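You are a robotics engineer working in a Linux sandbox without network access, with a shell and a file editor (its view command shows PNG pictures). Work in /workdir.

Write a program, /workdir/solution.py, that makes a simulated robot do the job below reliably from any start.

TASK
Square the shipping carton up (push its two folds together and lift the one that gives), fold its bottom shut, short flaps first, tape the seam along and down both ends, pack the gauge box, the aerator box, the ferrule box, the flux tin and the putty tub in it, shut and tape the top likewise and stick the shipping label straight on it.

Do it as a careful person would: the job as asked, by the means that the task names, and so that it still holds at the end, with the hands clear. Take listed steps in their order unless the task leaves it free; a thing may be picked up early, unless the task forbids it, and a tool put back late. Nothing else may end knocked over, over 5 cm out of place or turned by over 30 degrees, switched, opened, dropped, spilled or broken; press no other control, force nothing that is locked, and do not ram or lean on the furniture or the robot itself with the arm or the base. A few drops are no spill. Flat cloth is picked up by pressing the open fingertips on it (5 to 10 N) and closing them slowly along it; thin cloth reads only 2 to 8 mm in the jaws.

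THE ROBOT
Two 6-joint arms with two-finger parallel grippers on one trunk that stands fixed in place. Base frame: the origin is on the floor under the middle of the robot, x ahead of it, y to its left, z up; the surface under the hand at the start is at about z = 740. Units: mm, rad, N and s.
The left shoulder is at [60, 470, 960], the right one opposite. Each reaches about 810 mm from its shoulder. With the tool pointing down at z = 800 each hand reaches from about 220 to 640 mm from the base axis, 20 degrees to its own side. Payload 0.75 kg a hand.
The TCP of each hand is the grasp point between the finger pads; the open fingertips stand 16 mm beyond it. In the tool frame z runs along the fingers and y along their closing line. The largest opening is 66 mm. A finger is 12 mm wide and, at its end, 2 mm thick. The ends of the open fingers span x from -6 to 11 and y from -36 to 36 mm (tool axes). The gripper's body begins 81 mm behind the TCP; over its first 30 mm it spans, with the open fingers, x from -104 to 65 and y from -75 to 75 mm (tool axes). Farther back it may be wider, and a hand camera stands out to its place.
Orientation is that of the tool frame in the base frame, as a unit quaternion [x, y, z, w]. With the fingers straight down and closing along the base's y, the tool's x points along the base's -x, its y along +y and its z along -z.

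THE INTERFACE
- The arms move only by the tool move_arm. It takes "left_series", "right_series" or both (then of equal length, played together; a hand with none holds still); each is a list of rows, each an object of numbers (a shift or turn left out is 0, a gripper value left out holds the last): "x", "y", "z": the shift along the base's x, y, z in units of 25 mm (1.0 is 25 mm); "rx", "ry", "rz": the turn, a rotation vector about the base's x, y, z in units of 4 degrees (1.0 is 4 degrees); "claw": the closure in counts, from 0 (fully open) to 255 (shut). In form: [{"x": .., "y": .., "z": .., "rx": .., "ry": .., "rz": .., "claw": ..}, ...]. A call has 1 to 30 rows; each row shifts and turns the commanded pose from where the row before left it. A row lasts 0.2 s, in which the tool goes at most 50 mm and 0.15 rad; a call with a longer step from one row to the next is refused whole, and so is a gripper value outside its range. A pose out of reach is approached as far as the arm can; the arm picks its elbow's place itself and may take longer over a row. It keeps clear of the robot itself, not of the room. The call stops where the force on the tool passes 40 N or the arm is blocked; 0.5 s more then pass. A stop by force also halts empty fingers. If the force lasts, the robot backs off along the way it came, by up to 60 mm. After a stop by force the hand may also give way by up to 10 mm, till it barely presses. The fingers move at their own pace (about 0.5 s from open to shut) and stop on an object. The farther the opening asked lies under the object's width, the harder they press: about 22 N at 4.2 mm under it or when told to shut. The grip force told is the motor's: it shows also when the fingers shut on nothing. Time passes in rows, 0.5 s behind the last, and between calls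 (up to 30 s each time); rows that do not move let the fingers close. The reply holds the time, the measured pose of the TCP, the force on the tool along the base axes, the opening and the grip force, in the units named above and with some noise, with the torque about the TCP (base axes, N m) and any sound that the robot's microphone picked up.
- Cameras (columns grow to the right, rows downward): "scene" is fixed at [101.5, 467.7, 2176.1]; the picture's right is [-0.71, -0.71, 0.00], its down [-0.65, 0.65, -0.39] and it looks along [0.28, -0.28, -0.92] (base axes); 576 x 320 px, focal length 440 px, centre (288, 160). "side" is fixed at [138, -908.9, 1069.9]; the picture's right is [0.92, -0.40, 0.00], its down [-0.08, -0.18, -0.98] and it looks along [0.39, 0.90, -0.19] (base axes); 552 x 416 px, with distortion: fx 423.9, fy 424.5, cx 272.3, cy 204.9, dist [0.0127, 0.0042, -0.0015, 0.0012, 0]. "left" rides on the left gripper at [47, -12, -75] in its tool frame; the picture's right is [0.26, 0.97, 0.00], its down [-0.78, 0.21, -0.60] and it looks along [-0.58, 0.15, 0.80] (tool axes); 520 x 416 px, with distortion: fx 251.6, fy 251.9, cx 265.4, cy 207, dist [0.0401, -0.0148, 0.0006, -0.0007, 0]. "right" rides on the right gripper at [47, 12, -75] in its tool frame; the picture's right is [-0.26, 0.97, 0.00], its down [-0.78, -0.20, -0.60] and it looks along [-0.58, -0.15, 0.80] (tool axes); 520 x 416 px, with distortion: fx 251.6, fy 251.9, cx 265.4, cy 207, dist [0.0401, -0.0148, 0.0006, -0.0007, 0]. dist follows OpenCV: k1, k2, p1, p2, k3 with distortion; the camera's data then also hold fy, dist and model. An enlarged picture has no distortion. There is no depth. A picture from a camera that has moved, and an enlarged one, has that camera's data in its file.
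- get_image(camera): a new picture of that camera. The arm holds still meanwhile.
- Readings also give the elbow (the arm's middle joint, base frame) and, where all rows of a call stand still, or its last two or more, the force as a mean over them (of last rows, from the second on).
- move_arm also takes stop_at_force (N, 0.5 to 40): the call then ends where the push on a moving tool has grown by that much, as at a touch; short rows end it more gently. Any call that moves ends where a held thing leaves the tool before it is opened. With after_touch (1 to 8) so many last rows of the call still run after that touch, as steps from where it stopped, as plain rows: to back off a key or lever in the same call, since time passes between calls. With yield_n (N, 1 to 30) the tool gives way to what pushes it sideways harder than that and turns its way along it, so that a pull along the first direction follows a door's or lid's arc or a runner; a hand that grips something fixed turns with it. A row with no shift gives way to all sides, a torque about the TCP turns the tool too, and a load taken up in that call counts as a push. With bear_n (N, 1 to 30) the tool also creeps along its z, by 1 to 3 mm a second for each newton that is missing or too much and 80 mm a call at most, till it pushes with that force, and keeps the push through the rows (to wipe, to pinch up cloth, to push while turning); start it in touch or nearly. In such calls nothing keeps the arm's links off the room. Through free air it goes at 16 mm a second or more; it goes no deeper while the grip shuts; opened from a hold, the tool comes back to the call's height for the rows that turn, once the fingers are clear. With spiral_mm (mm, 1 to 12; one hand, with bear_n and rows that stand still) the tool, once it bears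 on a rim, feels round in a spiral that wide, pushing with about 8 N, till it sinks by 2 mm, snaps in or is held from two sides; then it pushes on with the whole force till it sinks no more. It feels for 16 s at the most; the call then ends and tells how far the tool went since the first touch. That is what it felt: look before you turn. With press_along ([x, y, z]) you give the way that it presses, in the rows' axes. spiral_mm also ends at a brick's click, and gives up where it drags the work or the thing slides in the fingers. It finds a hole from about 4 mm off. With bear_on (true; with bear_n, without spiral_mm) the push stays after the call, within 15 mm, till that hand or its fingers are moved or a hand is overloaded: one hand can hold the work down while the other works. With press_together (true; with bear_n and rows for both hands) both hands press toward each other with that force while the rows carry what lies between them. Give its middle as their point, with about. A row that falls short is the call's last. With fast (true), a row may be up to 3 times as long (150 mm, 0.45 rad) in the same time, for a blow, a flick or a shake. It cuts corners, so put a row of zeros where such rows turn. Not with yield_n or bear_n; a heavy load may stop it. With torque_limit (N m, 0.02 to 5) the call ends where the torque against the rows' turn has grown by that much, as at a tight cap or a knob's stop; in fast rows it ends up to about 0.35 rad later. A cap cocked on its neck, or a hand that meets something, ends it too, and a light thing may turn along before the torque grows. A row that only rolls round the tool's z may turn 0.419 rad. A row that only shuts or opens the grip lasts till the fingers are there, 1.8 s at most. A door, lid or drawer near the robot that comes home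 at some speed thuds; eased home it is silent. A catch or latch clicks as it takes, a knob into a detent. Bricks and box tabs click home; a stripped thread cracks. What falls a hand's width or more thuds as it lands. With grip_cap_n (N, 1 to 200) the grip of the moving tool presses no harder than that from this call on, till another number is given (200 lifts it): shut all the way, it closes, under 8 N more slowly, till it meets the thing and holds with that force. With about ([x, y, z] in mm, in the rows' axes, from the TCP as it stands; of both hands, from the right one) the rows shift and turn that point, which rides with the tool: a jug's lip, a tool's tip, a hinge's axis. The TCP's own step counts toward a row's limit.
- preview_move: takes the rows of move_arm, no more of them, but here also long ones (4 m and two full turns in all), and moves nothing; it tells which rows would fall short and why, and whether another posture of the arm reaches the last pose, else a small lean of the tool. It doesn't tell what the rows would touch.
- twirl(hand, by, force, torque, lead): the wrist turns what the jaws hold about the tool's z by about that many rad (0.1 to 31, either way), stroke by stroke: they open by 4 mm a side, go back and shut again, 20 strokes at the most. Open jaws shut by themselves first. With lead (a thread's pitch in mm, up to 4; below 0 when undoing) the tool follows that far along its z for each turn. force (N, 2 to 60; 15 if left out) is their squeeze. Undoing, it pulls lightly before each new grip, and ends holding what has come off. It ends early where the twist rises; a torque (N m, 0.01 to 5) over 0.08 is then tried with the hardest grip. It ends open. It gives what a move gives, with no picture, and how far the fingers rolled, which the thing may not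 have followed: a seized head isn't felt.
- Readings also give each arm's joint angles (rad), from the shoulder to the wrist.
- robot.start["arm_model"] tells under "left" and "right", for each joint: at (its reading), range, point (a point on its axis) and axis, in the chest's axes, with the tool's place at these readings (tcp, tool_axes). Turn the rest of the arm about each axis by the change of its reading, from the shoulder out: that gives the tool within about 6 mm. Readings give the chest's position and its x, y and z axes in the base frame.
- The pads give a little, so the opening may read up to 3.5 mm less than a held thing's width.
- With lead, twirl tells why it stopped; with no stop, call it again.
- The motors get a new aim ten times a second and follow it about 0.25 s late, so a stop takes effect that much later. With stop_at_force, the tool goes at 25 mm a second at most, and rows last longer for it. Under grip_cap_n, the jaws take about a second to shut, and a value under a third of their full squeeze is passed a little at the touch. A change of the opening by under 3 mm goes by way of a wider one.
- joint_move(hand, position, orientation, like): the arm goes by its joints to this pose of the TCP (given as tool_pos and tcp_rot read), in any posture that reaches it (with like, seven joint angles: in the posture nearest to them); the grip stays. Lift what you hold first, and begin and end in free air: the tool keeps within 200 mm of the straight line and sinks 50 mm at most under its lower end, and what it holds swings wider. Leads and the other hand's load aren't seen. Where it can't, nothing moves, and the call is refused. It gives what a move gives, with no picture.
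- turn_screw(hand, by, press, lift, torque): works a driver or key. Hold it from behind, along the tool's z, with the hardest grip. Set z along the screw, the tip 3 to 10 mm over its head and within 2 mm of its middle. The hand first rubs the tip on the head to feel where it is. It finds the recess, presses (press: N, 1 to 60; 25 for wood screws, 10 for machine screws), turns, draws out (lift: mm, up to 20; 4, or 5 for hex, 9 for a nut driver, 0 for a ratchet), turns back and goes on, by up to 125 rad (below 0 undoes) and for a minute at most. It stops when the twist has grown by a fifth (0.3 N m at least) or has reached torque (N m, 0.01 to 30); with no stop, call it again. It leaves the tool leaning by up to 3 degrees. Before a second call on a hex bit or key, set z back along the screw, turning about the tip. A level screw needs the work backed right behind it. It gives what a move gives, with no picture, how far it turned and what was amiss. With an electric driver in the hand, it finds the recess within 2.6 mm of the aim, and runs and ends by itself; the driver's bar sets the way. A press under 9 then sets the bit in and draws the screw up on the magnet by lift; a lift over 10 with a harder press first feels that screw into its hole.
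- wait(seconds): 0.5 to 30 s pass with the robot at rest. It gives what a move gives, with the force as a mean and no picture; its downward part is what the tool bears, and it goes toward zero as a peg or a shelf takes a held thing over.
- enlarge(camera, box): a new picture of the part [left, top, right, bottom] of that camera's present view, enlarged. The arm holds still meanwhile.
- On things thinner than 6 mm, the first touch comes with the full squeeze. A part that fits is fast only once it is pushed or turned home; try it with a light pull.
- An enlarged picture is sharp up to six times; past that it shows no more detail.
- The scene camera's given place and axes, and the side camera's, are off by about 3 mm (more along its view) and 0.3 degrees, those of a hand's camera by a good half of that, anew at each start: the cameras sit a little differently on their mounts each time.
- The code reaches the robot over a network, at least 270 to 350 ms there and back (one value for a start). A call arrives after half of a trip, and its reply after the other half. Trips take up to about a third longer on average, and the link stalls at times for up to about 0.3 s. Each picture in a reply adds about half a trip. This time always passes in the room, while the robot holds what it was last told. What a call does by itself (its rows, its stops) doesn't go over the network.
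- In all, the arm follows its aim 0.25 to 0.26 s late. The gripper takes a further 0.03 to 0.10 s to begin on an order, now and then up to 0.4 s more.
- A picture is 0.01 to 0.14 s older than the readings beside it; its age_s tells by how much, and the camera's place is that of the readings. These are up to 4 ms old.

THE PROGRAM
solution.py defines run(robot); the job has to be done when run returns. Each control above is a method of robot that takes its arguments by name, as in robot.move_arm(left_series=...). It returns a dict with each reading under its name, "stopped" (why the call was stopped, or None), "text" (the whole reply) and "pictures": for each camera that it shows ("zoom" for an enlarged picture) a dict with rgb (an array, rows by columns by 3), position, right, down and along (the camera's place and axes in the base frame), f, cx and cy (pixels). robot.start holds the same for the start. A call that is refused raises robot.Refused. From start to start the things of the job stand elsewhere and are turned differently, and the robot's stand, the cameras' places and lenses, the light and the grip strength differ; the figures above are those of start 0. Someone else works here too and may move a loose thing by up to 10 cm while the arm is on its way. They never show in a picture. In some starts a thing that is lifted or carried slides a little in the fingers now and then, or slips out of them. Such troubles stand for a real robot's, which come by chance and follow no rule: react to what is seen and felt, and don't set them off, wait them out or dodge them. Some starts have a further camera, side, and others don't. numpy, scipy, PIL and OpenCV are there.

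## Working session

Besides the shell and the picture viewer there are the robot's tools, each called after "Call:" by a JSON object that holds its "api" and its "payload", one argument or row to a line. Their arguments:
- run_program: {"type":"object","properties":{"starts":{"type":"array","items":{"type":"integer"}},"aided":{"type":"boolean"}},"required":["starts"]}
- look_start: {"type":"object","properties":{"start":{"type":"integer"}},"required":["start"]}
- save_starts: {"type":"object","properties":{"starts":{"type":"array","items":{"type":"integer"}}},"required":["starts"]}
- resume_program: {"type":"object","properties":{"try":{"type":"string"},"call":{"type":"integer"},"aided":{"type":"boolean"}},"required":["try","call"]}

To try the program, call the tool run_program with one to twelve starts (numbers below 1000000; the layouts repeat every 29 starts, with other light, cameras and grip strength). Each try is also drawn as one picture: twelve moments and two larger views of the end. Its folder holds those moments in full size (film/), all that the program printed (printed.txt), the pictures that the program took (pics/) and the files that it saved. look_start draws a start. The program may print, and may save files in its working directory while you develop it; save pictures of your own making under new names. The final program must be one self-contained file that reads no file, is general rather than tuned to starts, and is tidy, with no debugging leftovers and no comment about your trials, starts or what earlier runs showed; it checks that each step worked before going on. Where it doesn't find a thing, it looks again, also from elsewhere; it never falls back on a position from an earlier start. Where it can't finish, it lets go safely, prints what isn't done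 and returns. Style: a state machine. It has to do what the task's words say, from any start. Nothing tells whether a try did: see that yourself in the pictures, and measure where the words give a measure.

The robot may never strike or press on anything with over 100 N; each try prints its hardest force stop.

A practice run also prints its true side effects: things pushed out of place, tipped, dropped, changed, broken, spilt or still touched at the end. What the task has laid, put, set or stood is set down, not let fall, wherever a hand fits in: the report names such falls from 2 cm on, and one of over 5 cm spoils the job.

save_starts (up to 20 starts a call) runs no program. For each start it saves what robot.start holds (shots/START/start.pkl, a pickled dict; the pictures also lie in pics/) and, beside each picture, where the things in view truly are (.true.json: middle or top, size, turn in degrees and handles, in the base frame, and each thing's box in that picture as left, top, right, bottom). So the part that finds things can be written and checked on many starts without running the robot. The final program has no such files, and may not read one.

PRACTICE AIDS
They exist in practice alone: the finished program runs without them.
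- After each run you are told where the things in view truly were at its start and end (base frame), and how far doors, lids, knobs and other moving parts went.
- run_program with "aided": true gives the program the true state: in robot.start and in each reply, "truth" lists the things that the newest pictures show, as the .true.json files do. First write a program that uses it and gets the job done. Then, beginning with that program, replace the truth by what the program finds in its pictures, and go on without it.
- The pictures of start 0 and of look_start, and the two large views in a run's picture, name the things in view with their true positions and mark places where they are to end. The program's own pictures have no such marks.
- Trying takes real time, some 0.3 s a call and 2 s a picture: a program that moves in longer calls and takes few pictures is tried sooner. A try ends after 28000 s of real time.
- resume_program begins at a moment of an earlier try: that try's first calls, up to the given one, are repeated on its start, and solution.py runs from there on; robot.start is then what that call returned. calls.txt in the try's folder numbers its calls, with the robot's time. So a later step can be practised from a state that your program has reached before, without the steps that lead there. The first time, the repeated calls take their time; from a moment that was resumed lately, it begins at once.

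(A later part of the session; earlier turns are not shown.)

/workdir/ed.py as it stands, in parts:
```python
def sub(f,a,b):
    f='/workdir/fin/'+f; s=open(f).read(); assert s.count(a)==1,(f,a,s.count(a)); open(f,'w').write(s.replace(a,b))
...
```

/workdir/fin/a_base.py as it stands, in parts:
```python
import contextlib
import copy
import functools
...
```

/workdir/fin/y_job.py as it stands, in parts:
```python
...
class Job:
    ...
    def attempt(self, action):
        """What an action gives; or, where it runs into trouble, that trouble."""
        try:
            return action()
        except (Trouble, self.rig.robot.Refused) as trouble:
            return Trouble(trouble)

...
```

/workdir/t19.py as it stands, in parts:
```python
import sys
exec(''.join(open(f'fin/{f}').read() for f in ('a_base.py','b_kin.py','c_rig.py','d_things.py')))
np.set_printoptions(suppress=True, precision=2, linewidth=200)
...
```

```bash
cd /workdir && cat fin/i_fold.py fin/j_turn.py fin/z_run.py
```

```text
# ---------------------------------------------------------------- folding the flaps

class Folding:
    """Card springs back by about a third, so the short flaps are bent far past shut before the long ones go over them."""

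    # Bend of a short flap, how far from its hinge it is pushed, and how hard.
    ARC = ((0, 64, 1), (25, 62, 4), (50, 56, 5), (72, 46, 7), (92, 36, 9))

    # What the four flaps may rest at on the way.
    STAGES = ((0, 0, 0, 0), (0, 0, -58, -58), (60, 95, 0, 0), (90, 90, 25, 25), (90, 90, -25, -25), (80, 85, 54, 54))

    def __init__(self, rig, eye):
        self.rig, self.eye, self.carton = rig, eye, eye.things['carton']
        self.begun = False     # whether flaps may be half folded
        self.covered = False   # whether a long flap lies over the short ones

    def expect(self, first, *bends):
        """Takes down how the flaps from the first on should rest now."""
        self.carton.x[4 + first:4 + first + len(bends)] = bends
        self.carton.spread, self.carton.others = (20, 20, 6, 4, 12, 12, 7, 7), [(90, *stage) for stage in self.STAGES]
        self.eye.enter_up('carton')

    def pin(self, top, d, z, push=ZERO):
        """The left fingertips on the near short flap, d inward of its hinge."""
        return touch(top.at(d - END, 42, z), lean(top.u, 45), (9, 0, 16), push, 10)

    def straddle(self, top, end, d, z, gap=OPEN, push=ZERO):
        """The right fingers astride an end wall, the inner one d inward of the hinge."""
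        return touch(top.at(end * (END - d + gap / 2), 28, z), lean(top.v, 65), (2, 0, 16), push, gap)

    def long(self, top, h, bend, r=60, force=0, out=0):
        """A hand against the outside of the long flap on its side."""
        inward = -SIGN[h] * top.v
        off = Z * sin(bend) - inward * cos(bend)
        point = top.origin - SIDE * inward + r * (Z * cos(bend) + inward * sin(bend)) + (2 + out) * off
        if h == LEFT:
            return touch(point - 45 * top.u + 8 * cos(bend) * off, lean(top.u, 45), (9 * sin(bend), 0, 16), -force * off, 0)
        return touch(point - 55 * top.u, lean(top.v, 45), (6 * sin(bend), 0, 16), -force * off, 40)

    def shorts(self, top):
        """Folds both short flaps, squeezes the far one and leaves the left hand holding the near one down."""
        rig = self.rig
        arc = [(r * sin(a) - 3 * cos(a), r * cos(a) - 2, f * cos(a), f * sin(a)) for a, r, f in self.ARC]
        longs = lambda h: [self.long(top, h, -12, out=32), self.long(top, h, 90)]
        rig.enter(RIGHT, [self.straddle(top, 1, -28, 100), self.straddle(top, 1, -28, 62), self.straddle(top, 1, 37, -33)])
        rig.enter(LEFT, [self.pin(top, -50, 140), self.pin(top, -18, 62), self.pin(top, 25, -10), *longs(LEFT)])
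        self.eye.confirm()
        self.begun = True
        self.expect(0, 60, 95)
        rig.move({LEFT: [self.pin(top, -40, 100), self.pin(top, -20, 62)], RIGHT: self.straddle(top, 1, -28, 62)})
        rig.settle(*SIDES)
        rig.follow({LEFT: [self.pin(top, d, z, f * top.u - g * Z) for d, z, f, g in arc],
                    RIGHT: [self.straddle(top, 1, d - max(0, z - 36) / 3, z, push=-f * top.u - g * Z) for d, z, f, g in arc]},
                   limit=24, step=12)
        rig.go(LEFT, self.pin(top, 28, -12, -16 * Z), step=6)
        self.squeeze(top, 1)

    def squeeze(self, top, end):
        """Presses a short flap down to the inside of its wall, and holds it till the crease sets."""
        rig, out = self.rig, end * top.u
        rig.follow({RIGHT: [self.straddle(top, end, 37, -18, push=3 * out - 7 * Z),
                            self.straddle(top, end, 37, -33, push=4 * out - 5 * Z)]}, limit=24, step=8)
        rig.follow({RIGHT: [self.straddle(top, end, 30, -33, 44, -4 * Z)]}, step=3, still=1)
        rig.grip({RIGHT: 20})
        rig.wait(12)
        rig.grip({RIGHT: 36})
        rig.go(RIGHT, *(self.straddle(top, end, 37, z) for z in (-33, 20, 125)), step=15)

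    def unpin(self, top):
        self.rig.go(LEFT, self.pin(top, 20, 8), self.pin(top, -30, 45), self.pin(top, -30, 110), step=20)

    def ready(self, top, h):
        return self.long(top, h, min(self.carton.x[7 if h == LEFT else 6], 0), out=32)

    def longs(self, top, *hands, force=9):
        """Folds the long flaps on these hands' sides and keeps pressing them."""
        rig = self.rig
        rig.move({h: [shifted(self.ready(top, h), 65 * Z), self.ready(top, h)] for h in hands}, step=25)
        rig.settle(*hands)
        steps = ((0, 60, 2), (15, 60, 5), (30, 60, 6), (45, 60, 6), (60, 60, 6), (75, 58, 7), (90, 55, force))
        for part in (steps[:4], steps[4:]):
            rig.move({h: [self.long(top, h, *step) for step in part] for h in hands}, step=8, still=1)
            if max(norm(rig.arm[h].miss()) for h in hands) > 27:
                raise Trouble('something is in the way of the long flaps')
            self.covered = True

    def finish(self, top):
        rig = self.rig
        rig.wait(12)
        rig.move({h: [self.long(top, h, 70, force=3), self.long(top, h, 45), self.long(top, h, 35),
                      shifted(self.long(top, h, 35), 60 * Z)] for h in SIDES}, step=12)
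        self.begun = self.covered = False
        self.expect(0, *self.STAGES[-1])

    def bottom(self, top, locate):
        """The empty carton is light, so both short flaps are set for good and the long ones pushed against each other."""
        rig = self.rig
        self.shorts(top)
        self.unpin(top)
        top = locate()
        rig.enter(RIGHT, [self.straddle(top, -1, 37, 125), self.straddle(top, -1, 37, -33)])
        self.eye.confirm()
        rig.go(RIGHT, self.straddle(top, -1, 37, 45))
        rig.settle(RIGHT)
        self.squeeze(top, -1)
        self.expect(0, 92)
        self.both_longs(locate())

    def both_longs(self, top):
        rig = self.rig
        for h in SIDES:
            rig.enter(h, [shifted(self.ready(top, h), 65 * Z), self.ready(top, h), self.long(top, h, 90)])
        self.eye.confirm()
        self.longs(top, *SIDES)
        self.finish(top)

    def top(self, top):
        """The items are under the near short flap, so it is held down till one long flap lies over it."""
        self.shorts(top)
        self.longs(top, RIGHT, force=16)
        self.unpin(top)
        self.longs(top, LEFT)
        self.finish(top)

    def splay(self, top, angle):
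        """Bends the long flaps outward; they come back by nearly half."""
        rig, hands, leaning = self.rig, {}, np.clip(self.carton.x[6:].max(), 8 * self.begun, 25)
        dip, inside = 70 - 0.6 * leaning, 20 + 1.4 * leaning

        def pose(h, bend, clear=0, up=0, force=0):
            out = SIGN[h] * top.v
            on = out * cos(bend) - Z * sin(bend)
            point = top.origin + (SIDE + 55 * sin(bend)) * out + (55 * cos(bend) + 2 + up) * Z - (clear + 18 * cos(bend)) * on
            return touch(point, hands[h], TIP, force * on, 0)

        for h in SIDES:
            inward, plans = -SIGN[h] * top.v, []
            options = [aim(inward * cos(dip) - Z * sin(dip), x=inward), lean(top.u, 60), lean(top.u, 45)]
            for hands[h] in options:
                plans.append([pose(h, 0, -40, 80), pose(h, 0, inside, 70), pose(h, 0, inside), pose(h, angle)])
            hands[h] = options[rig.enter(h, *plans, bias=0.1)]
        self.eye.confirm()
        rig.move({h: pose(h, 0, inside, 55) for h in SIDES})
        rig.settle(*SIDES)
        rig.move({h: [pose(h, 0, inside)] + [pose(h, a, force=min(5, a / 6)) for a in np.linspace(0, angle, 6)]
                  for h in SIDES}, step=10)
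        rig.wait(3)
        rig.move({h: [pose(h, 0.7 * angle), pose(h, 0.35 * angle), pose(h, 0.3 * angle, up=100)] for h in SIDES}, step=20)
        self.expect(2, *[5 - 0.58 * angle] * 2)


# ---------------------------------------------------------------- turning the carton over and carrying it

# Where the carton is taken when the arms have no good way at it where it stands.
SPARE_PLACES = (Frame(vec(378, -55, TABLE), -21), Frame(vec(378, -20, TABLE), -18), PACKING_PLACE)


class Carrying:
    """Holds the carton between the open fingertips of both hands, pressed on its long walls."""

    WALL = SIDE + BOARD / 2
    DIPS = (32, 22)   # of the fingers while they carry it

    def __init__(self, rig, eye):
        self.rig, self.eye, self.carton = rig, eye, eye.things['carton']

    def turning(self):
        """The mark of the best way to turn the carton over from where it stands, and each hand's poses for that."""
        at = self.carton.frame(RIM_ON_FLAPS - LONG_WALL / 2 - 15)
        goal = Frame(level(PACKING_PLACE.origin, RIM_ON_BOTTOM - LONG_WALL / 2 + 15), PACKING_PLACE.yaw)

        def pose(h, k, slant, way, roll, force=9, out=0, up=0):
            frame = at.toward(goal, k)
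            turn, dip, off = rot(frame.v, way * 180 * k), (slant if k < 0.5 else 35) * cos(180 * k), SIGN[h] * frame.v
            R = aim(-off * cos(dip) - turn @ Z * sin(dip), y=roll * turn @ frame.u)
            corner = 2.5 + 8.5 * np.clip(-4 * R[:, 0] @ off, -1, 1)
            point = frame.at(0, SIGN[h] * (self.WALL + out), up + 80 * max(0, sin(180 * k)) ** 0.5)
            return touch(point, R, (corner, 0, 16), -force * off, OPEN)

        def plan(h, *how):
            return ([pose(h, 0, *how, 0, 38, 120), pose(h, 0, *how, 0, 28, 20), pose(h, 0, *how, 0, 12), pose(h, 0, *how, 0),
                     pose(h, 0, *how), pose(h, 0, *how, up=30)] + [pose(h, k / 12, *how) for k in range(1, 12)]
                    + [pose(h, 1, *how, up=25), pose(h, 1, *how), pose(h, 1, *how, 0, 10), pose(h, 1, *how, 0, 40, 40),
                       pose(h, 1, *how, 0, 60, 170)])

        ways = [self.rig.pair({h: [plan(h, slant, way, roll) for roll in (1, -1)] for h in SIDES}, ('carton',))
                for slant in (35, 26) for way in (1, -1)]
        best = lambda entries: max(entries, key=lambda entry: entry[0])
        return best(ways[:2]) if best(ways[:2])[0] > 0.08 else best(ways)

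    def turn_over(self):
        rig, plans = self.rig, self.turning()[1]
        part = lambda i, k: {h: plans[h][i:k] for h in SIDES}
        for h in SIDES:
            rig.enter(h, plans[h])
        self.eye.confirm()
        rig.move(part(1, 3))
        rig.settle(*SIDES)
        rig.move(part(3, 5), step=5, still=1)
        rig.see_through(part(5, -4), step=15, turn=5)
        rig.see_through(part(-4, -3), step=5, still=1)
        self.carton.become(standing_carton(RIM_ON_BOTTOM), (*PACKING_PLACE.origin[:2], PACKING_PLACE.yaw, 90, 0, 0, 0, 0),
                           (20, 20, 6, 2, 4, 4, 4, 4))
        self.eye.enter_up('carton')
        rig.move(part(-3, None), step=15)

    def carry(self, goal, height):
        """Takes the standing carton to a place; long flaps that hang outward are pushed up first."""
        rig, at = self.rig, self.carton.frame(height)
        splayed = self.carton.x[6:].min() < -35
        way_in = ((0, 0, 100, 150), (0, 0, 90, 62)) if splayed else ((0, 0, 50, 150), (0, 0, 50, 80))

        def poses(h, along, dip, steps):
            def pose(k, force=0, out=0, up=0):
                frame = at.toward(Frame(level(goal.origin, height), goal.yaw), k)
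                off = SIGN[h] * frame.v
                return touch(frame.at(along, SIGN[h] * (self.WALL + out), up), lean(-off, dip), (-6, 0, 16), -force * off, OPEN)
            return [pose(*step) for step in steps]

        def plans(h, along):
            return [poses(h, along, dip, (*way_in, (0,), (1,), (1, 0, 60, 150))) for dip in self.DIPS]

        def both(*steps):
            return {h: poses(h, along, dips[h], steps) for h in SIDES}

        along = max((0, -35, -70), key=lambda k: min(rig.pair({h: plans(h, k) for h in SIDES})[0], 0.01))
        dips = {h: self.DIPS[rig.enter(h, *plans(h, along), bias=0.08)] for h in SIDES}
        self.eye.confirm()
        if splayed:
            rig.move(both(way_in[1]))
            rig.move(both((0, 0, 45, 70), (0, 3, 20, 90), (0, 6, -4, 100)), step=10, still=5)
            self.carton.x[6:] = -15
        rig.move(both((0, 0, 50, 80), (0, 0, 30, 10), (0, 0, 12)), step=15)
        rig.settle(*SIDES, rounds=1)
        rig.move(both((0,), (0, 11)), step=5, still=1)
        rig.see_through(both((0, 11, 0, 10), (1, 11, 0, 10), (1, 11, 0, -3)), step=12, turn=4, still=1)
        self.carton.x[:3] = *goal.origin[:2], goal.yaw
        self.eye.enter_up('carton')
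        rig.move(both((1, 0, 10), (1, 0, 55, 40), (1, 0, 60, 150)), step=15)

    def make_way(self, mark, rim):
        """Takes the carton to a spare place if the next step has a poor mark where it stands; tells whether it did."""
        here = self.carton.frame()

        def worth(at):
            self.carton.x[:3] = *at.origin[:2], at.yaw
            self.eye.enter_up('carton')
            return min(mark(self.carton.frame(rim + BOARD / 2)), 0.08) + 0.04 * (at is here)

        best = here if worth(here) > 0.08 else max((*SPARE_PLACES, here), key=worth)
        if best.apart(here) > 12:
            self.carry(best, rim - 40)
        return best.apart(here) > 12


def run(robot):
    Job(robot).run()
```

```bash
cd /workdir && cat fin/k_tape.py fin/l_label.py; grep -n -i -E "trial|start [0-9]|earlier|debug|TODO|truth|open\(|print\(" fin/[a-z]_*.py
```

```text
# ---------------------------------------------------------------- taping

class Taping:
    """The right hand runs the gun up one end, along the seam and down the other; the left holds the carton."""

    DIP, GRIP = 48, vec(40, 0, -2)                     # the fingers' slant to the handle, and their place on it
    AXES = aim(X * cos(DIP) - Z * sin(DIP), x=X).T     # the gun's axes in the tool's, as it is gripped

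    def __init__(self, rig, eye):
        self.rig, self.eye, self.arm = rig, eye, rig.arm[RIGHT]
        self.home = None      # where the gun lay
        self.in_hand = None   # its axes in the tool's

    def grasps(self, gun, along):
        """Ways down to the handle and up again; some are curved or a little askew, to spare the wrist."""
        R = aim(gun.u * cos(self.DIP) - Z * sin(self.DIP), x=gun.u)
        grasps = [Pose(gun.at(along, 0, -2), rot(Z, askew) @ R, ZERO, OPEN) for askew in (0, 7, -7)]
        return [[shifted(grasp, 180 * Z + aside * gun.v), shifted(grasp, 75 * Z + 0.4 * aside * gun.v),
                 shifted(grasp, 45 * Z), grasp] for grasp in grasps for aside in (0, -40, 40, -80, 80)]

    def take(self):
        rig, thing = self.rig, self.eye.things['gun']
        seen = False
        for _ in range(4):
            gun = thing.frame() if seen else self.eye.find('gun')
            plans = self.grasps(Frame(level(gun.origin, GUN_LEVEL), gun.yaw), self.GRIP[0])
            i = rig.enter(RIGHT, *plans, but=('gun', 'table', 'trunk'), bias=0.01)
            rig.go(RIGHT, plans[i][1], step=20, still=2)
            seen = self.eye.glance('gun', RIGHT, 25)
            if seen and thing.frame().apart(gun) < 25:
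                break
        else:
            raise Trouble('the tape gun does not keep its place')
        gun = thing.frame(GUN_LEVEL)
        self.home = self.home or gun
        high, low, over, grasp = self.grasps(gun, self.GRIP[0])[i]
        rig.go(RIGHT, over, step=15)
        rig.settle(RIGHT)
        rig.go(RIGHT, grasp, step=10)
        rig.settle(RIGHT)
        if not rig.clasp(RIGHT, 22):
            rig.grip({RIGHT: OPEN})
            rig.go(RIGHT, over, high)
            raise Trouble('the fingers missed the handle of the tape gun')
        rig.room.pop('gun', None)
        self.arm.weight, self.arm.held, self.in_hand = 2.5, (np.array([[100, 0, 100, 60]]),), np.eye(3)
        rig.go(RIGHT, *[pose._replace(gap=None) for pose in (over, low, high)], step=15, still=3)
        self.measure()

    def has_gun(self):
        if self.in_hand is not None and not 15 < self.arm.width < 42:
            self.in_hand = None
            self.arm.let_go()
        return self.in_hand is not None

    def measure(self):
        """Finds how the gun sits in the fingers."""
        if not self.has_gun():
            raise Trouble('the tape gun has left the fingers')
        self.arm.point, self.in_hand = self.eye.held_gun(self.AXES, self.GRIP)
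        self.arm.held = (np.column_stack([self.arm.point + GUN_BALLS[:, :3] @ self.in_hand.T, GUN_BALLS[:, 3]]),)

    def put_back(self):
        rig = self.rig
        self.measure()
        along = float((-self.arm.point @ self.in_hand + ROLLER)[0])
        plans = [[pose._replace(gap=None) for pose in plan] for plan in self.grasps(self.home, along)]
        self.arm.point = TIP
        high, low, over, grasp = plans[rig.enter(RIGHT, *plans, but=('table', 'trunk'), bias=0.01)]
        rig.go(RIGHT, low, over, step=15)
        rig.settle(RIGHT)
        self.arm.weight = 0.0
        rig.go(RIGHT, shifted(grasp, 1 * Z), step=6, still=1)
        rig.grip({RIGHT: OPEN})
        self.arm.let_go()
        self.in_hand, self.eye.things['gun'].x[:] = None, (*self.home.origin[:2], self.home.yaw)
        self.eye.enter_up('gun')
        rig.go(RIGHT, over, low, high, step=20)

    def roller(self, top, s, z, slant, along=0.0, down=0.0):
        """The pose with the roller s along the stroke and z over the carton's top, pushing as given."""
        drooping = self.AXES @ rot(Y, 7)
        point, axes = (drooping @ (ROLLER - self.GRIP), drooping) if self.in_hand is None else (self.arm.point, self.in_hand)
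        nose = rot(top.v, slant) @ -Z
        R = np.column_stack([nose, np.cross(-top.v, nose), -top.v]) @ axes.T
        return touch(top.at(-s, 0, z), R, point, -along * top.u - down * Z)

    def course(self, top):
        """The stroke in outline."""
        return [self.roller(top, *k) for k in ((-165, 50, -25), (-165, -30, -15), (-150, -44, -3),
                                               (-116, 12, -17), (146, 10, -50), (132, -42, -58))]

    def mark(self, top):
        return self.rig.rate(RIGHT, self.course(top))[0]

    def roll(self, top, steps):
        """Goes through the steps and makes up after each for what the roller is off along the free axes."""
        for free, *step in steps:
            self.rig.go(RIGHT, self.roller(top, *step), step=5, turn=3)
            miss = rot(Z, -top.yaw) @ self.arm.miss()
            self.rig.nudge(RIGHT, 0.7 * rot(Z, top.yaw) @ (miss * [axis in free for axis in 'uvz']))

    def holds(self, top):
        """The left hand on both flaps at the seam's end, on its way from there, and on the far flap's edge."""
        seam = touch(top.at(-85, 0), lean(top.u, 45), (9, 0, 16), -14 * Z, OPEN)
        aside = touch(top.at(-15, 66), lean(heading(top.yaw - 55), 50) @ rot(Z, -90), TIP, -16 * Z, 0)
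        return seam, [shifted(seam, 30 * Z), shifted(aside, 45 * Z - 30 * top.u), shifted(aside, 20 * Z)], aside

    def hold(self, top):
        rig = self.rig
        seam, between, aside = self.holds(top)
        rig.enter(LEFT, [shifted(seam, 100 * Z), seam, *between, aside])
        self.eye.confirm()
        rig.go(LEFT, shifted(seam, 70 * Z))
        rig.settle(LEFT)
        rig.go(LEFT, shifted(seam, 27 * Z)._replace(push=-4 * Z), seam, step=8, still=1)

    def stroke(self, top, closer):
        """closer: how much farther in than usual the roller is to feel for the end walls."""
        rig = self.rig
        rig.enter(RIGHT, self.course(top))
        self.measure()
        rig.go(RIGHT, *self.course(top)[1:3], step=15)
        rig.settle(RIGHT, rounds=3)
        self.roll(top, [('vz', closer - 128, -43, -3, 4)])
        wall = min(closer - 128 + max(self.arm.miss() @ top.u, 0), -108)   # where the roller has met it, or beyond
        self.roll(top, [('vz', wall, -40, -3, 3.5), ('vz', wall, -28, -5, 3.5), ('vz', wall, -10, -9, 3.5),
                        ('v', wall - 5, 6, -14, 3), ('v', max(wall, -121), 15, -16, 2, 0.5), ('v', -104, 13, -17, 2, 4),
                        ('uv', -80, 12, -18, 2, 7), ('uv', -50, 12, -20, 2, 7), ('uv', -25, 12, -22, 2, 7)])
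        _, between, aside = self.holds(top)
        rig.go(LEFT, *between, step=15)
        rig.settle(LEFT)
        rig.go(LEFT, aside, step=8, still=1)
        self.roll(top, [('uv', 20, 12, -28, 2, 7), ('uv', 65, 12, -34, 2, 7), ('uv', 105, 12, -40, 2, 7),
                        ('uv', 130, 12, -45, 2, 7), ('v', 146, 3, -52, 1, 4), ('v', 132, -3, -58, -3, 3),
                        ('v', 131 - closer, -18, -58, -4, 3), ('v', 131 - closer, -32, -58, -4, 3)])
        self.roll(top, [('uvz', 175, -45, -50), ('uvz', 190, 0, -45)])
        rig.go(RIGHT, self.roller(top, 150, 70, -30), step=15)
        rig.go(RIGHT, shifted(self.roller(top, 60, 90, -30), -120 * top.v))
        rig.go(LEFT, shifted(aside, 40 * Z), shifted(aside, 120 * Z + 80 * top.v), step=20)

    def covered(self, picture, start, way, across, length):
        """For every 2 mm along a line of the carton, whether its colour is not that of the card beside it."""
        points = start + np.arange(1, length, 2)[:, None, None] * way + vec(-52, -42, -8, 8, 42, 52)[:, None] * across
        pixels = picture.pixel(points)
        colour = np.stack([picture.sample(picture.saturation, pixels) / 0.1, picture.sample(picture.hue, pixels) / 3.7], -1)
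        return np.linalg.norm(colour[:, 2:4] - np.median(colour[:, [0, 1, 4, 5]], (0, 1)), axis=-1).min(1) > 1

    def inspect(self, top):
        """The share of the seam that is taped, and how much of the first 40 mm down each end that a hand has a view of."""
        picture = self.eye.look(SCENE, self.eye.things['carton'].points(), 30)
        share, ends = self.covered(picture, top.at(6 - LONG / 2, 0), top.u, top.v, LONG - 12).mean(), []
        for h, end in ((LEFT, -1), (RIGHT, 1)):
            edge = top.at(end * (LONG / 2 + BOARD), 0, -BOARD)
            picture = self.eye.peer(h, edge - 30 * Z, end * top.u)
            if picture:
                ends.append(2 * self.covered(picture, edge, -Z, top.v, 40).sum())
            self.eye.rest(h)
        return share, ends


# ---------------------------------------------------------------- the label

class Labelling:
    """The right hand takes the label by its free end, lays it on the near flap and rubs it down."""

    ACROSS = -40   # from the seam to the label's middle

    def __init__(self, rig, eye):
        self.rig, self.eye, self.arm = rig, eye, rig.arm[RIGHT]
        self.roll = None

    def hand(self, frame, dip, roll):
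        return lean(frame.u, dip) @ rot(Z, roll)

    def picks(self, label, roll):
        pinch = touch(label.at(-37, 0, 2), self.hand(label, 33, roll), gap=40)
        return [shifted(pinch, 70 * Z - 70 * label.u), shifted(pinch, 4 * Z - 35 * label.u), pinch,
                shifted(pinch, 15 * Z - 10 * label.u), shifted(pinch, 100 * Z - 100 * label.u)]

    def lays(self, top, roll):
        R = self.hand(top, 30, roll)
        arc = [touch(top.at(55 - 89 * cos(a), self.ACROSS, 89 * sin(a)), R) for a in (55, 45, 35, 25, 15, 6)]
        return [shifted(arc[0], 50 * Z), shifted(arc[0], 20 * Z), *arc]

    def mark(self, top, *rolls):
        """How well the hand can take the label, past the carton, and lay it."""
        label, others = self.eye.things['label'].frame(TABLE + FEEDER[2]), set(self.rig.room) - {'carton'}
        return max(min(self.rig.rate(RIGHT, self.picks(label, k), ('label',) if rolls else others)[0],
                       self.rig.rate(RIGHT, self.lays(top, k))[0]) for k in rolls or (90, -90))

    def take(self, top):
        rig, thing = self.rig, self.eye.things['label']
        seen = False
        for _ in range(4):
            if not seen:
                self.eye.find('label')
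            label = thing.frame(TABLE + FEEDER[2])
            self.roll = max((90, -90), key=lambda roll: self.mark(top, roll))
            rig.enter(RIGHT, self.picks(label, self.roll))
            rig.settle(RIGHT, rounds=1)
            rig.wait(0.5)
            seen = self.eye.glance('label', RIGHT, 25)
            if seen and thing.frame(label.origin[2]).apart(label) < 25:
                break
        else:
            raise Trouble('the label does not keep its place')
        _, before, pinch, up, away = self.picks(thing.frame(label.origin[2]), self.roll)
        rig.go(RIGHT, before, step=15)
        rig.settle(RIGHT)
        rig.go(RIGHT, pinch, step=8)
        rig.settle(RIGHT)
        rig.grip({RIGHT: 0})
        self.arm.held = (np.array([[0, 0, 40, 45], [0, 0, 85, 45]]),)
        rig.go(RIGHT, up._replace(gap=None), step=4, must=False)
        rig.go(RIGHT, away._replace(gap=None), step=10, must=False)
        if self.eye.glance('label', SCENE, 20):
            self.arm.let_go()
            raise Trouble('the label has stayed on its feeder')

    def put_back(self):
        _, before, pinch, up, away = self.picks(self.eye.things['label'].frame(TABLE + FEEDER[2]), self.roll)
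        self.rig.enter(RIGHT, [shifted(pinch, 90 * Z)._replace(gap=None)])
        self.rig.go(RIGHT, shifted(pinch, 4 * Z)._replace(gap=None), step=8)
        self.arm.let_go()
        self.rig.go(RIGHT, pinch, before, away, step=8)

    def lay(self, top):
        rig = self.rig
        high, over, *arc = self.lays(top, self.roll)
        rig.enter(RIGHT, [high, over, *arc])
        try:
            self.eye.confirm()
        except Trouble:
            self.eye.rest(RIGHT)
            raise
        rig.go(RIGHT, over, step=15)
        rig.settle(RIGHT, rounds=3)
        rig.follow({RIGHT: arc}, step=5)
        self.arm.let_go()
        rig.go(RIGHT, shifted(arc[-1], 5 * Z)._replace(gap=12), still=2)
        rig.go(RIGHT, shifted(arc[-1], 5 * Z - 40 * top.u), shifted(arc[-1], 60 * Z - 50 * top.u), step=4)

    def rub(self, top):
        """Presses the label down with both fingertips, from the end that was laid first."""
        rig = self.rig
        dab = lambda R, i, up, force=0: touch(top.at(i, self.ACROSS, up), R, (4, 0, 16), -force * Z, 40)
        options = [lean(top.u, 60), lean(top.v, 60)]
        R = options[rig.enter(RIGHT, *([dab(R, 44, 50), dab(R, 44, 0), dab(R, -48, 0)] for R in options), bias=0.1)]
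        rig.go(RIGHT, dab(R, 44, 20), step=15)
        rig.settle(RIGHT, rounds=1)
        for i in (44, 20, -2, -24, -48):
            rig.go(RIGHT, dab(R, i, 14), dab(R, i, 0), dab(R, i, 0, 8), dab(R, i, 0, 8), dab(R, i, 0, 8), dab(R, i, 14), step=6)
        rig.shift(RIGHT, 60 * Z)

    def askew(self, top):
        """By how many degrees the label on the carton is off its seam, or None if it is not seen there."""
        thing = self.eye.things['label']
        thing.become(solid(LABEL, top.origin[2]), (*top.at(0, self.ACROSS)[:2], top.yaw), thing.spread)
        return wrap(thing.x[2] - top.yaw, 90) if self.eye.glance('label', SCENE, 50) else None
fin/h_square.py:203:    def open(self):
fin/y_job.py:76:            self.squaring.open()
fin/y_job.py:230:                print(f'{state}: {outcome}')
fin/y_job.py:237:                print('Not done:', step)
```

```bash
cd /workdir && cat > e_22.py <<'EOF'
from ed import *
sub('a_base.py',"import contextlib\n",'''"""Squares a shipping carton up, folds and tapes its bottom, packs five items, folds and tapes its top and labels it.

Job, at the end of this file, is the state machine; the classes before it move the arms, find things and do the single steps.
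"""

import contextlib
''')
sub('y_job.py','''        """What an action gives; or, where it runs into trouble, that trouble."""
        try:
            return action()
        except (Trouble, self.rig.robot.Refused) as trouble:
''','''        """What an action gives; or its trouble, where it fails, is refused or gets a picture that yields nothing."""
        try:
            return action()
        except (Trouble, self.rig.robot.Refused, ArithmeticError, LookupError, ValueError, cv2.error) as trouble:
''')
EOF
python3 e_22.py; grep -n "attempt" fin/dev.py; ./mk3.sh; python3 -m pyflakes solution.py 2>/dev/null | head; python3 dry2.py 24 3 | grep -v JUMP; cp -r fin fin_076; cp solution.py sol_076.py; head -12 solution.py; awk 'length>135' solution.py | wc -l
```

```text
24 t1295 ga[338, 303] fl[410, 303] pu[482, 303] ae[338, 303] site[435, -40, -90] negrtake_label | fold(arms=3) fold2(arms=3) take_label(r:table=-3)
3 t1184 ga[305, 344] fe[393, 344] site[452, 60, -105] | fold(arms=3) take_gun(r:gun=3) fold2(arms=3) take_label(r:table=-3)
"""Squares a shipping carton up, folds and tapes its bottom, packs five items, folds and tapes its top and labels it.

Job, at the end of this file, is the state machine; the classes before it move the arms, find things and do the single steps.
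"""

import contextlib
import copy
import functools
import itertools
import math
import re
from collections import Counter, namedtuple
4
```

Call:
{"api": "run_program", "payload": {
  "starts": [235,238,248,249,250,252,254,256,257,258,259,260],
  "aided": false
}}

```text
start 235: the program ran to its end; ended at 388 s after 187 calls; force stops 0; side effects: none; picture: runs/076_start235/film.png
truly, at the start (base frame, mm): shipping carton middle [452.0, 60.0, 742.0], turned -105.0 degrees; gauge box middle [454.0, 269.0, 758.0], turned -134.0 degrees; shipping carton inside top [409.0, 72.0, 828.0], turned -105.0 degrees; aerator box middle [305.0, 434.0, 755.0], turned 174.0 degrees; ferrule box middle [653.0, 153.0, 754.0], turned 51.0 degrees; flux tin middle [407.0, 416.0, 752.0], turned 152.0 degrees; putty tub middle [514.0, 388.0, 759.0], turned 75.0 degrees; shipping label middle [682.0, -294.0, 815.0], turned -99.0 degrees; shipping carton back bottom flap middle [318.0, -80.0, 752.0], turned to 0.0 degrees (shut 90.0, open 0.0); shipping carton right bottom flap middle [313.0, -115.0, 745.0], turned to -0.0 degrees (shut 90.0, open 0.0); shipping carton front bottom flap middle [361.0, 84.0, 742.0], turned to 0.0 degrees (shut 90.0, open 0.0); shipping carton back wall middle [409.0, -104.0, 752.0], turned to 178.0 degrees (shut 90.0, open 0.0); shipping carton left bottom flap middle [374.0, 117.0, 749.0], turned to 0.0 degrees (shut 90.0, open 0.0); shipping carton left wall middle [461.0, 94.0, 749.0], turned to 2.0 degrees (shut 90.0, open 0.0); shipping carton back top flap middle [500.0, -128.0, 752.0], turned to 0.0 degrees (shut 90.0, open 0.0); shipping carton front top flap middle [543.0, 37.0, 742.0], turned to 0.0 degrees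 (shut 90.0, open 0.0)
truly, at the end (base frame, mm): shipping carton middle [457.0, 86.0, 742.0], turned -105.0 degrees; gauge box middle [309.0, 339.0, 758.0], turned -89.0 degrees; shipping carton inside top [414.0, 98.0, 828.0], turned -105.0 degrees; aerator box middle [305.0, 434.0, 755.0], turned 174.0 degrees; ferrule box middle [395.0, 346.0, 754.0], turned 1.0 degrees; flux tin middle [407.0, 416.0, 752.0], turned 152.0 degrees; putty tub middle [514.0, 388.0, 759.0], turned 75.0 degrees; shipping label middle [682.0, -294.0, 815.0], turned -99.0 degrees; shipping carton left bottom flap middle [403.0, 233.0, 828.0], turned to 0.0 degrees (shut 90.0, open 0.0); shipping carton back bottom flap middle [370.0, 122.0, 915.0], turned to 0.0 degrees (shut 90.0, open 0.0); red tape gun middle [444.0, -391.0, 769.0], turned 10.0 degrees; shipping carton left wall middle [490.0, 210.0, 828.0], turned to 93.9 degrees (shut 90.0, open 0.0); shipping carton back wall middle [460.0, 98.0, 915.0], turned to 86.1 degrees (shut 90.0, open 0.0); shipping carton front bottom flap middle [367.0, 110.0, 742.0], turned to 0.3 degrees (shut 90.0, open 0.0); shipping carton right bottom flap middle [341.0, -3.0, 828.0], turned to 0.0 degrees (shut 90.0, open 0.0)
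truly, parts that move: shipping carton back bottom flap turns from 90 (shut) to 0 (open) degrees: 0 at the start, 0 to 0 on the way, 0 at the end; shipping carton right bottom flap turns from 90 (shut) to 0 (open) degrees: -0 at the start, -0 to -0 on the way, 0 at the end; shipping carton front bottom flap turns from 90 (shut) to 0 (open) degrees: 0 at the start, 0 to 0.3 on the way, 0.3 at the end; shipping carton back wall turns from 90 (shut) to 0 (open) degrees: 178 at the start, 45 to 178 on the way, 86.1 at the end; shipping carton left bottom flap turns from 90 (shut) to 0 (open) degrees: 0 at the start, 0 to 0 on the way, 0 at the end; shipping carton left wall turns from 90 (shut) to 0 (open) degrees: 2 at the start, 2 to 135 on the way, 93.9 at the end; shipping carton back top flap turns from 90 (shut) to 0 (open) degrees: 0 at the start, 0 to 0 on the way, 0 at the end; shipping carton front top flap turns from 90 (shut) to 0 (open) degrees: 0 at the start, 0 to 0.2 on the way, 0.2 at the end
stand: the left arm cannot get there: it found no way there; nothing moved
stand: the left arm cannot get there: it found no way there; nothing moved
stand: the left arm cannot get there: it found no way there; nothing moved
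stand: the left arm cannot get there: it found no way there; nothing moved
stand: the left arm cannot get there: it found no way there; nothing moved
stand: the left arm cannot get there: it found no way there; nothing moved
Not done: squaring the carton up
Not done: folding its bottom
Not done: taping its bottom
Not done: packing the five items
Not done: folding its top
Not done: taping its top
Not done: sticking the label on

start 238: the program ran to its end; ended at 1570 s after 655 calls; force stops 0; side effects: none; picture: runs/076_start238/film.png
truly, at the start (base frame, mm): shipping carton middle [425.0, 85.0, 742.0], turned -90.0 degrees; gauge box middle [303.0, 319.0, 758.0], turned -156.0 degrees; shipping carton inside top [380.0, 85.0, 828.0], turned -90.0 degrees; aerator box middle [304.0, 497.0, 755.0], turned 56.0 degrees; ferrule box middle [638.0, 124.0, 754.0], turned -123.0 degrees; flux tin middle [430.0, 446.0, 752.0], turned 71.0 degrees; putty tub middle [513.0, 296.0, 759.0], turned 10.0 degrees; shipping label middle [645.0, -275.0, 815.0], turned -90.0 degrees; shipping carton back bottom flap middle [331.0, -85.0, 752.0], turned to 0.0 degrees (shut 90.0, open 0.0); shipping carton front bottom flap middle [331.0, 85.0, 742.0], turned to 0.0 degrees (shut 90.0, open 0.0); shipping carton left bottom flap middle [335.0, 120.0, 749.0], turned to 0.0 degrees (shut 90.0, open 0.0); shipping carton right bottom flap middle [335.0, -120.0, 745.0], turned to -0.0 degrees (shut 90.0, open 0.0); shipping carton back wall middle [425.0, -85.0, 752.0], turned to 178.0 degrees (shut 90.0, open 0.0); shipping carton left wall middle [425.0, 120.0, 749.0], turned to 2.0 degrees (shut 90.0, open 0.0); shipping carton back top flap middle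 [519.0, -85.0, 752.0], turned to 0.0 degrees (shut 90.0, open 0.0); shipping carton front top flap middle [519.0, 85.0, 742.0], turned to 0.0 degrees (shut 90.0, open 0.0)
truly, at the end (base frame, mm): shipping carton middle [361.0, -175.0, 792.0], turned 152.0 degrees; gauge box middle [379.0, -46.0, 765.0], turned -119.0 degrees; shipping carton inside top [402.0, -99.0, 748.0], turned 152.0 degrees; aerator box middle [442.0, -74.0, 761.0], turned 63.0 degrees; ferrule box middle [406.0, -141.0, 760.0], turned 64.0 degrees; flux tin middle [378.0, -48.0, 795.0], turned 103.0 degrees; putty tub middle [343.0, -119.0, 766.0], turned -108.0 degrees; shipping label middle [382.0, -126.0, 845.0], turned -117.0 degrees; red tape gun middle [437.0, -382.0, 769.0], turned 18.0 degrees; shipping carton front top flap middle [381.0, -137.0, 843.0], turned to 90.2 degrees (shut 90.0, open 0.0); shipping carton right top flap middle [330.0, -59.0, 839.0], turned to 89.9 degrees (shut 90.0, open 0.0); shipping carton left top flap middle [468.0, -136.0, 834.0], turned to 97.1 degrees (shut 90.0, open 0.0); shipping carton front bottom flap middle [381.0, -137.0, 742.0], turned to 90.0 degrees (shut 90.0, open 0.0); shipping carton right wall middle [292.0, -40.0, 792.0], turned to 87.8 degrees (shut 90.0, open 0.0); shipping carton back top flap middle [417.0, -57.0, 843.0], turned to 90.2 degrees (shut 90.0, open 0.0); shipping carton left wall middle [507.0, -154.0, 792.0], turned to 87.8 degrees (shut 90.0, open 0.0)
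truly, parts that move: shipping carton back bottom flap turns from 90 (shut) to 0 (open) degrees: 0 at the start, -1.4 to 90.5 on the way, 90 at the end; shipping carton front bottom flap turns from 90 (shut) to 0 (open) degrees: 0 at the start, -0.5 to 90.3 on the way, 90 at the end; shipping carton left bottom flap turns from 90 (shut) to 0 (open) degrees: 0 at the start, -18.3 to 155 on the way, 89.7 at the end; shipping carton right bottom flap turns from 90 (shut) to 0 (open) degrees: -0 at the start, -14.4 to 159.9 on the way, 89.7 at the end; shipping carton back wall turns from 90 (shut) to 0 (open) degrees: 178 at the start, 45 to 178 on the way, 92.2 at the end; shipping carton left wall turns from 90 (shut) to 0 (open) degrees: 2 at the start, 2 to 135 on the way, 87.8 at the end; shipping carton back top flap turns from 90 (shut) to 0 (open) degrees: 0 at the start, -101.5 to 90.3 on the way, 90.2 at the end; shipping carton front top flap turns from 90 (shut) to 0 (open) degrees: 0 at the start, -104.3 to 90.4 on the way, 90.2 at the end

start 248: the program ran to its end; ended at 1643 s after 663 calls; force stops 0; side effects: none; picture: runs/076_start248/film.png
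truly, at the start (base frame, mm): shipping carton middle [425.0, 85.0, 742.0], turned -90.0 degrees; gauge box middle [422.0, 314.0, 758.0], turned -143.0 degrees; shipping carton inside top [380.0, 85.0, 828.0], turned -90.0 degrees; aerator box middle [537.0, 458.0, 755.0], turned 135.0 degrees; ferrule box middle [648.0, 235.0, 754.0], turned 143.0 degrees; flux tin middle [658.0, 333.0, 752.0], turned 55.0 degrees; putty tub middle [618.0, 110.0, 759.0], turned -19.0 degrees; shipping label middle [645.0, -275.0, 815.0], turned -90.0 degrees; shipping carton back bottom flap middle [331.0, -85.0, 752.0], turned to 0.0 degrees (shut 90.0, open 0.0); shipping carton back wall middle [425.0, -85.0, 752.0], turned to 178.0 degrees (shut 90.0, open 0.0); shipping carton front bottom flap middle [331.0, 85.0, 742.0], turned to 0.0 degrees (shut 90.0, open 0.0); shipping carton back top flap middle [519.0, -85.0, 752.0], turned to 0.0 degrees (shut 90.0, open 0.0); shipping carton left bottom flap middle [335.0, 120.0, 749.0], turned to 0.0 degrees (shut 90.0, open 0.0); shipping carton left wall middle [425.0, 120.0, 749.0], turned to 2.0 degrees (shut 90.0, open 0.0); shipping carton front top flap middle [519.0, 85.0, 742.0], turned to 0.0 degrees (shut 90.0, open 0.0); shipping carton left top flap middle [515.0, 120.0, 749.0], turned to 0.0 degrees (shut 90.0, open 0.0)
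truly, at the end (base frame, mm): shipping carton middle [348.0, -172.0, 792.0], turned 152.0 degrees; gauge box middle [368.0, -50.0, 765.0], turned -117.0 degrees; shipping carton inside top [388.0, -95.0, 748.0], turned 152.0 degrees; aerator box middle [432.0, -74.0, 761.0], turned 62.0 degrees; ferrule box middle [399.0, -135.0, 760.0], turned -119.0 degrees; flux tin middle [370.0, -47.0, 795.0], turned 118.0 degrees; putty tub middle [335.0, -114.0, 766.0], turned -137.0 degrees; shipping label middle [372.0, -131.0, 845.0], turned -117.0 degrees; shipping carton front top flap middle [368.0, -134.0, 843.0], turned to 90.2 degrees (shut 90.0, open 0.0); red tape gun middle [445.0, -386.0, 769.0], turned 18.0 degrees; shipping carton right top flap middle [319.0, -61.0, 839.0], turned to 89.9 degrees (shut 90.0, open 0.0); shipping carton left top flap middle [460.0, -132.0, 836.0], turned to 93.8 degrees (shut 90.0, open 0.0); shipping carton front bottom flap middle [368.0, -134.0, 742.0], turned to 90.0 degrees (shut 90.0, open 0.0); shipping carton right wall middle [282.0, -40.0, 792.0], turned to 91.3 degrees (shut 90.0, open 0.0); shipping carton back top flap middle [412.0, -58.0, 843.0], turned to 90.1 degrees (shut 90.0, open 0.0); shipping carton left wall middle [498.0, -152.0, 792.0], turned to 91.3 degrees (shut 90.0, open 0.0)
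truly, parts that move: shipping carton back bottom flap turns from 90 (shut) to 0 (open) degrees: 0 at the start, -17.7 to 90.4 on the way, 90 at the end; shipping carton back wall turns from 90 (shut) to 0 (open) degrees: 178 at the start, 45 to 178 on the way, 88.7 at the end; shipping carton front bottom flap turns from 90 (shut) to 0 (open) degrees: 0 at the start, -41.4 to 90.4 on the way, 90 at the end; shipping carton back top flap turns from 90 (shut) to 0 (open) degrees: 0 at the start, -100.8 to 90.3 on the way, 90.1 at the end; shipping carton left bottom flap turns from 90 (shut) to 0 (open) degrees: 0 at the start, -18.7 to 161 on the way, 89.7 at the end; shipping carton left wall turns from 90 (shut) to 0 (open) degrees: 2 at the start, 2 to 135 on the way, 91.3 at the end; shipping carton front top flap turns from 90 (shut) to 0 (open) degrees: 0 at the start, -106 to 91 on the way, 90.2 at the end; shipping carton left top flap turns from 90 (shut) to 0 (open) degrees: 0 at the start, 0 to 158 on the way, 93.8 at the end

start 249: the program ran to its end; ended at 1573 s after 642 calls; force stops 0; side effects: none; picture: runs/076_start249/film.png
truly, at the start (base frame, mm): shipping carton middle [480.0, 83.0, 742.0], turned -94.0 degrees; gauge box middle [309.0, 357.0, 758.0], turned -93.0 degrees; shipping carton inside top [435.0, 86.0, 828.0], turned -94.0 degrees; aerator box middle [303.0, 449.0, 755.0], turned 77.0 degrees; ferrule box middle [445.0, 265.0, 754.0], turned -148.0 degrees; flux tin middle [430.0, 487.0, 752.0], turned -79.0 degrees; putty tub middle [543.0, 478.0, 759.0], turned -80.0 degrees; shipping label middle [706.0, -286.0, 815.0], turned -68.0 degrees; shipping carton back bottom flap middle [373.0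, -79.0, 752.0], turned to 0.0 degrees (shut 90.0, open 0.0); shipping carton right bottom flap middle [374.0, -115.0, 745.0], turned to -0.0 degrees (shut 90.0, open 0.0); shipping carton front bottom flap middle [386.0, 90.0, 742.0], turned to 0.0 degrees (shut 90.0, open 0.0); shipping carton back wall middle [467.0, -86.0, 752.0], turned to 178.0 degrees (shut 90.0, open 0.0); shipping carton left bottom flap middle [393.0, 125.0, 749.0], turned to 0.0 degrees (shut 90.0, open 0.0); shipping carton left wall middle [482.0, 118.0, 749.0], turned to 2.0 degrees (shut 90.0, open 0.0); shipping carton back top flap middle [560.0, -94.0, 752.0], turned to 0.0 degrees (shut 90.0, open 0.0); shipping carton front top flap middle [573.0, 76.0, 742.0], turned to 0.0 degrees (shut 90.0, open 0.0)
truly, at the end (base frame, mm): shipping carton middle [353.0, -177.0, 792.0], turned 152.0 degrees; gauge box middle [371.0, -52.0, 765.0], turned -118.0 degrees; shipping carton inside top [393.0, -101.0, 748.0], turned 152.0 degrees; aerator box middle [434.0, -77.0, 761.0], turned 63.0 degrees; ferrule box middle [398.0, -142.0, 760.0], turned 64.0 degrees; flux tin middle [373.0, -49.0, 795.0], turned -47.0 degrees; putty tub middle [335.0, -121.0, 766.0], turned 133.0 degrees; shipping label middle [373.0, -136.0, 845.0], turned -118.0 degrees; red tape gun middle [440.0, -384.0, 769.0], turned 18.0 degrees; shipping carton front top flap middle [373.0, -139.0, 843.0], turned to 90.2 degrees (shut 90.0, open 0.0); shipping carton right top flap middle [322.0, -62.0, 839.0], turned to 90.0 degrees (shut 90.0, open 0.0); shipping carton left top flap middle [461.0, -137.0, 836.0], turned to 94.0 degrees (shut 90.0, open 0.0); shipping carton front bottom flap middle [373.0, -139.0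, 742.0], turned to 90.0 degrees (shut 90.0, open 0.0); shipping carton right wall middle [284.0, -43.0, 792.0], turned to 88.6 degrees (shut 90.0, open 0.0); shipping carton back top flap middle [410.0, -60.0, 843.0], turned to 90.1 degrees (shut 90.0, open 0.0); shipping carton left wall middle [499.0, -156.0, 792.0], turned to 88.6 degrees (shut 90.0, open 0.0)
truly, parts that move: shipping carton back bottom flap turns from 90 (shut) to 0 (open) degrees: 0 at the start, -2.9 to 90.6 on the way, 90 at the end; shipping carton right bottom flap turns from 90 (shut) to 0 (open) degrees: -0 at the start, -14.1 to 160.1 on the way, 89.7 at the end; shipping carton front bottom flap turns from 90 (shut) to 0 (open) degrees: 0 at the start, -1.9 to 90.5 on the way, 90 at the end; shipping carton back wall turns from 90 (shut) to 0 (open) degrees: 178 at the start, 45 to 178 on the way, 91.4 at the end; shipping carton left bottom flap turns from 90 (shut) to 0 (open) degrees: 0 at the start, -19 to 155.8 on the way, 89.7 at the end; shipping carton left wall turns from 90 (shut) to 0 (open) degrees: 2 at the start, 2 to 135 on the way, 88.6 at the end; shipping carton back top flap turns from 90 (shut) to 0 (open) degrees: 0 at the start, -102.9 to 90.3 on the way, 90.1 at the end; shipping carton front top flap turns from 90 (shut) to 0 (open) degrees: 0 at the start, -101.9 to 90.4 on the way, 90.2 at the end
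clear: the fingers missed the ferrule box

start 250: the program ran to its end; ended at 1532 s after 635 calls; force stops 1, the hardest at 40 N; side effects: none; picture: runs/076_start250/film.png
truly, at the start (base frame, mm): gauge box middle [347.0, 232.0, 758.0], turned -14.0 degrees; shipping carton inside top [420.0, 13.0, 828.0], turned -96.0 degrees; aerator box middle [398.0, 384.0, 755.0], turned -115.0 degrees; ferrule box middle [450.0, 286.0, 754.0], turned 101.0 degrees; flux tin middle [625.0, 279.0, 752.0], turned -6.0 degrees; putty tub middle [608.0, 358.0, 759.0], turned -124.0 degrees; shipping label middle [695.0, -375.0, 815.0], turned -90.0 degrees; shipping carton back bottom flap middle [353.0, -151.0, 752.0], turned to 0.0 degrees (shut 90.0, open 0.0); shipping carton front bottom flap middle [371.0, 18.0, 742.0], turned to 0.0 degrees (shut 90.0, open 0.0); shipping carton left bottom flap middle [379.0, 53.0, 749.0], turned to 0.0 degrees (shut 90.0, open 0.0); shipping carton right bottom flap middle [353.0, -186.0, 745.0], turned to -0.0 degrees (shut 90.0, open 0.0); shipping carton back wall middle [446.0, -161.0, 752.0], turned to 178.0 degrees (shut 90.0, open 0.0); shipping carton left wall middle [468.0, 43.0, 749.0], turned to 2.0 degrees (shut 90.0, open 0.0); shipping carton back top flap middle [539.0, -171.0, 752.0], turned to 0.0 degrees (shut 90.0, open 0.0); shipping carton front top flap middle [558.0, -2.0, 742.0], turned to 0.0 degrees (shut 90.0, open 0.0); shipping carton left top flap middle [558.0, 33.0, 749.0], turned to 0.0 degrees (shut 90.0, open 0.0)
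truly, at the end (base frame, mm): shipping carton middle [363.0, -183.0, 792.0], turned 152.0 degrees; gauge box middle [379.0, -59.0, 765.0], turned 62.0 degrees; shipping carton inside top [403.0, -107.0, 748.0], turned 152.0 degrees; aerator box middle [441.0, -87.0, 761.0], turned 62.0 degrees; ferrule box middle [408.0, -149.0, 760.0], turned -117.0 degrees; flux tin middle [378.0, -57.0, 795.0], turned 56.0 degrees; putty tub middle [345.0, -125.0, 766.0], turned 88.0 degrees; shipping label middle [388.0, -142.0, 845.0], turned -118.0 degrees; shipping carton front top flap middle [383.0, -145.0, 843.0], turned to 90.2 degrees (shut 90.0, open 0.0); red tape gun middle [490.0, -487.0, 769.0], turned 17.0 degrees; shipping carton right top flap middle [332.0, -67.0, 839.0], turned to 89.9 degrees (shut 90.0, open 0.0); shipping carton left top flap middle [470.0, -144.0, 835.0], turned to 94.9 degrees (shut 90.0, open 0.0); shipping carton front bottom flap middle [383.0, -145.0, 742.0], turned to 90.0 degrees (shut 90.0, open 0.0); shipping carton right wall middle [293.0, -48.0, 792.0], turned to 87.8 degrees (shut 90.0, open 0.0); shipping carton back top flap middle [419.0, -65.0, 843.0], turned to 90.1 degrees (shut 90.0, open 0.0); shipping carton left wall middle [508.0, -162.0, 792.0], turned to 87.8 degrees (shut 90.0, open 0.0)
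truly, parts that move: shipping carton back bottom flap turns from 90 (shut) to 0 (open) degrees: 0 at the start, -3.6 to 90.5 on the way, 90 at the end; shipping carton front bottom flap turns from 90 (shut) to 0 (open) degrees: 0 at the start, -2.6 to 90.4 on the way, 90 at the end; shipping carton left bottom flap turns from 90 (shut) to 0 (open) degrees: 0 at the start, -17.6 to 156.4 on the way, 89.7 at the end; shipping carton right bottom flap turns from 90 (shut) to 0 (open) degrees: -0 at the start, -13.6 to 160 on the way, 89.7 at the end; shipping carton back wall turns from 90 (shut) to 0 (open) degrees: 178 at the start, 45.5 to 178 on the way, 92.2 at the end; shipping carton left wall turns from 90 (shut) to 0 (open) degrees: 2 at the start, 2 to 134.5 on the way, 87.8 at the end; shipping carton back top flap turns from 90 (shut) to 0 (open) degrees: 0 at the start, -102.3 to 90.3 on the way, 90.1 at the end; shipping carton front top flap turns from 90 (shut) to 0 (open) degrees: 0 at the start, -102.7 to 90.4 on the way, 90.2 at the end

start 252: the program ran to its end; ended at 1640 s after 693 calls; force stops 0; side effects: none; picture: runs/076_start252/film.png
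truly, at the start (base frame, mm): shipping carton middle [454.0, -73.0, 742.0], turned -82.0 degrees; gauge box middle [307.0, 222.0, 758.0], turned -100.0 degrees; shipping carton inside top [410.0, -79.0, 828.0], turned -82.0 degrees; aerator box middle [510.0, 358.0, 755.0], turned 100.0 degrees; ferrule box middle [544.0, 136.0, 754.0], turned 169.0 degrees; flux tin middle [313.0, 340.0, 752.0], turned 7.0 degrees; putty tub middle [397.0, 196.0, 759.0], turned -144.0 degrees; shipping label middle [719.0, -355.0, 815.0], turned -109.0 degrees; shipping carton front bottom flap middle [361.0, -86.0, 742.0], turned to 0.0 degrees (shut 90.0, open 0.0); shipping carton left bottom flap middle [361.0, -51.0, 749.0], turned to 0.0 degrees (shut 90.0, open 0.0); shipping carton back bottom flap middle [385.0, -254.0, 752.0], turned to 0.0 degrees (shut 90.0, open 0.0); shipping carton left wall middle [450.0, -38.0, 749.0], turned to 2.0 degrees (shut 90.0, open 0.0); shipping carton right bottom flap middle [393.0, -289.0, 745.0], turned to -0.0 degrees (shut 90.0, open 0.0); shipping carton back wall middle [478.0, -242.0, 752.0], turned to 178.0 degrees (shut 90.0, open 0.0); shipping carton left top flap middle [539.0, -26.0, 749.0], turned to 0.0 degrees (shut 90.0, open 0.0); shipping carton front top flap middle [547.0, -60.0, 742.0], turned to 0.0 degrees (shut 90.0, open 0.0)
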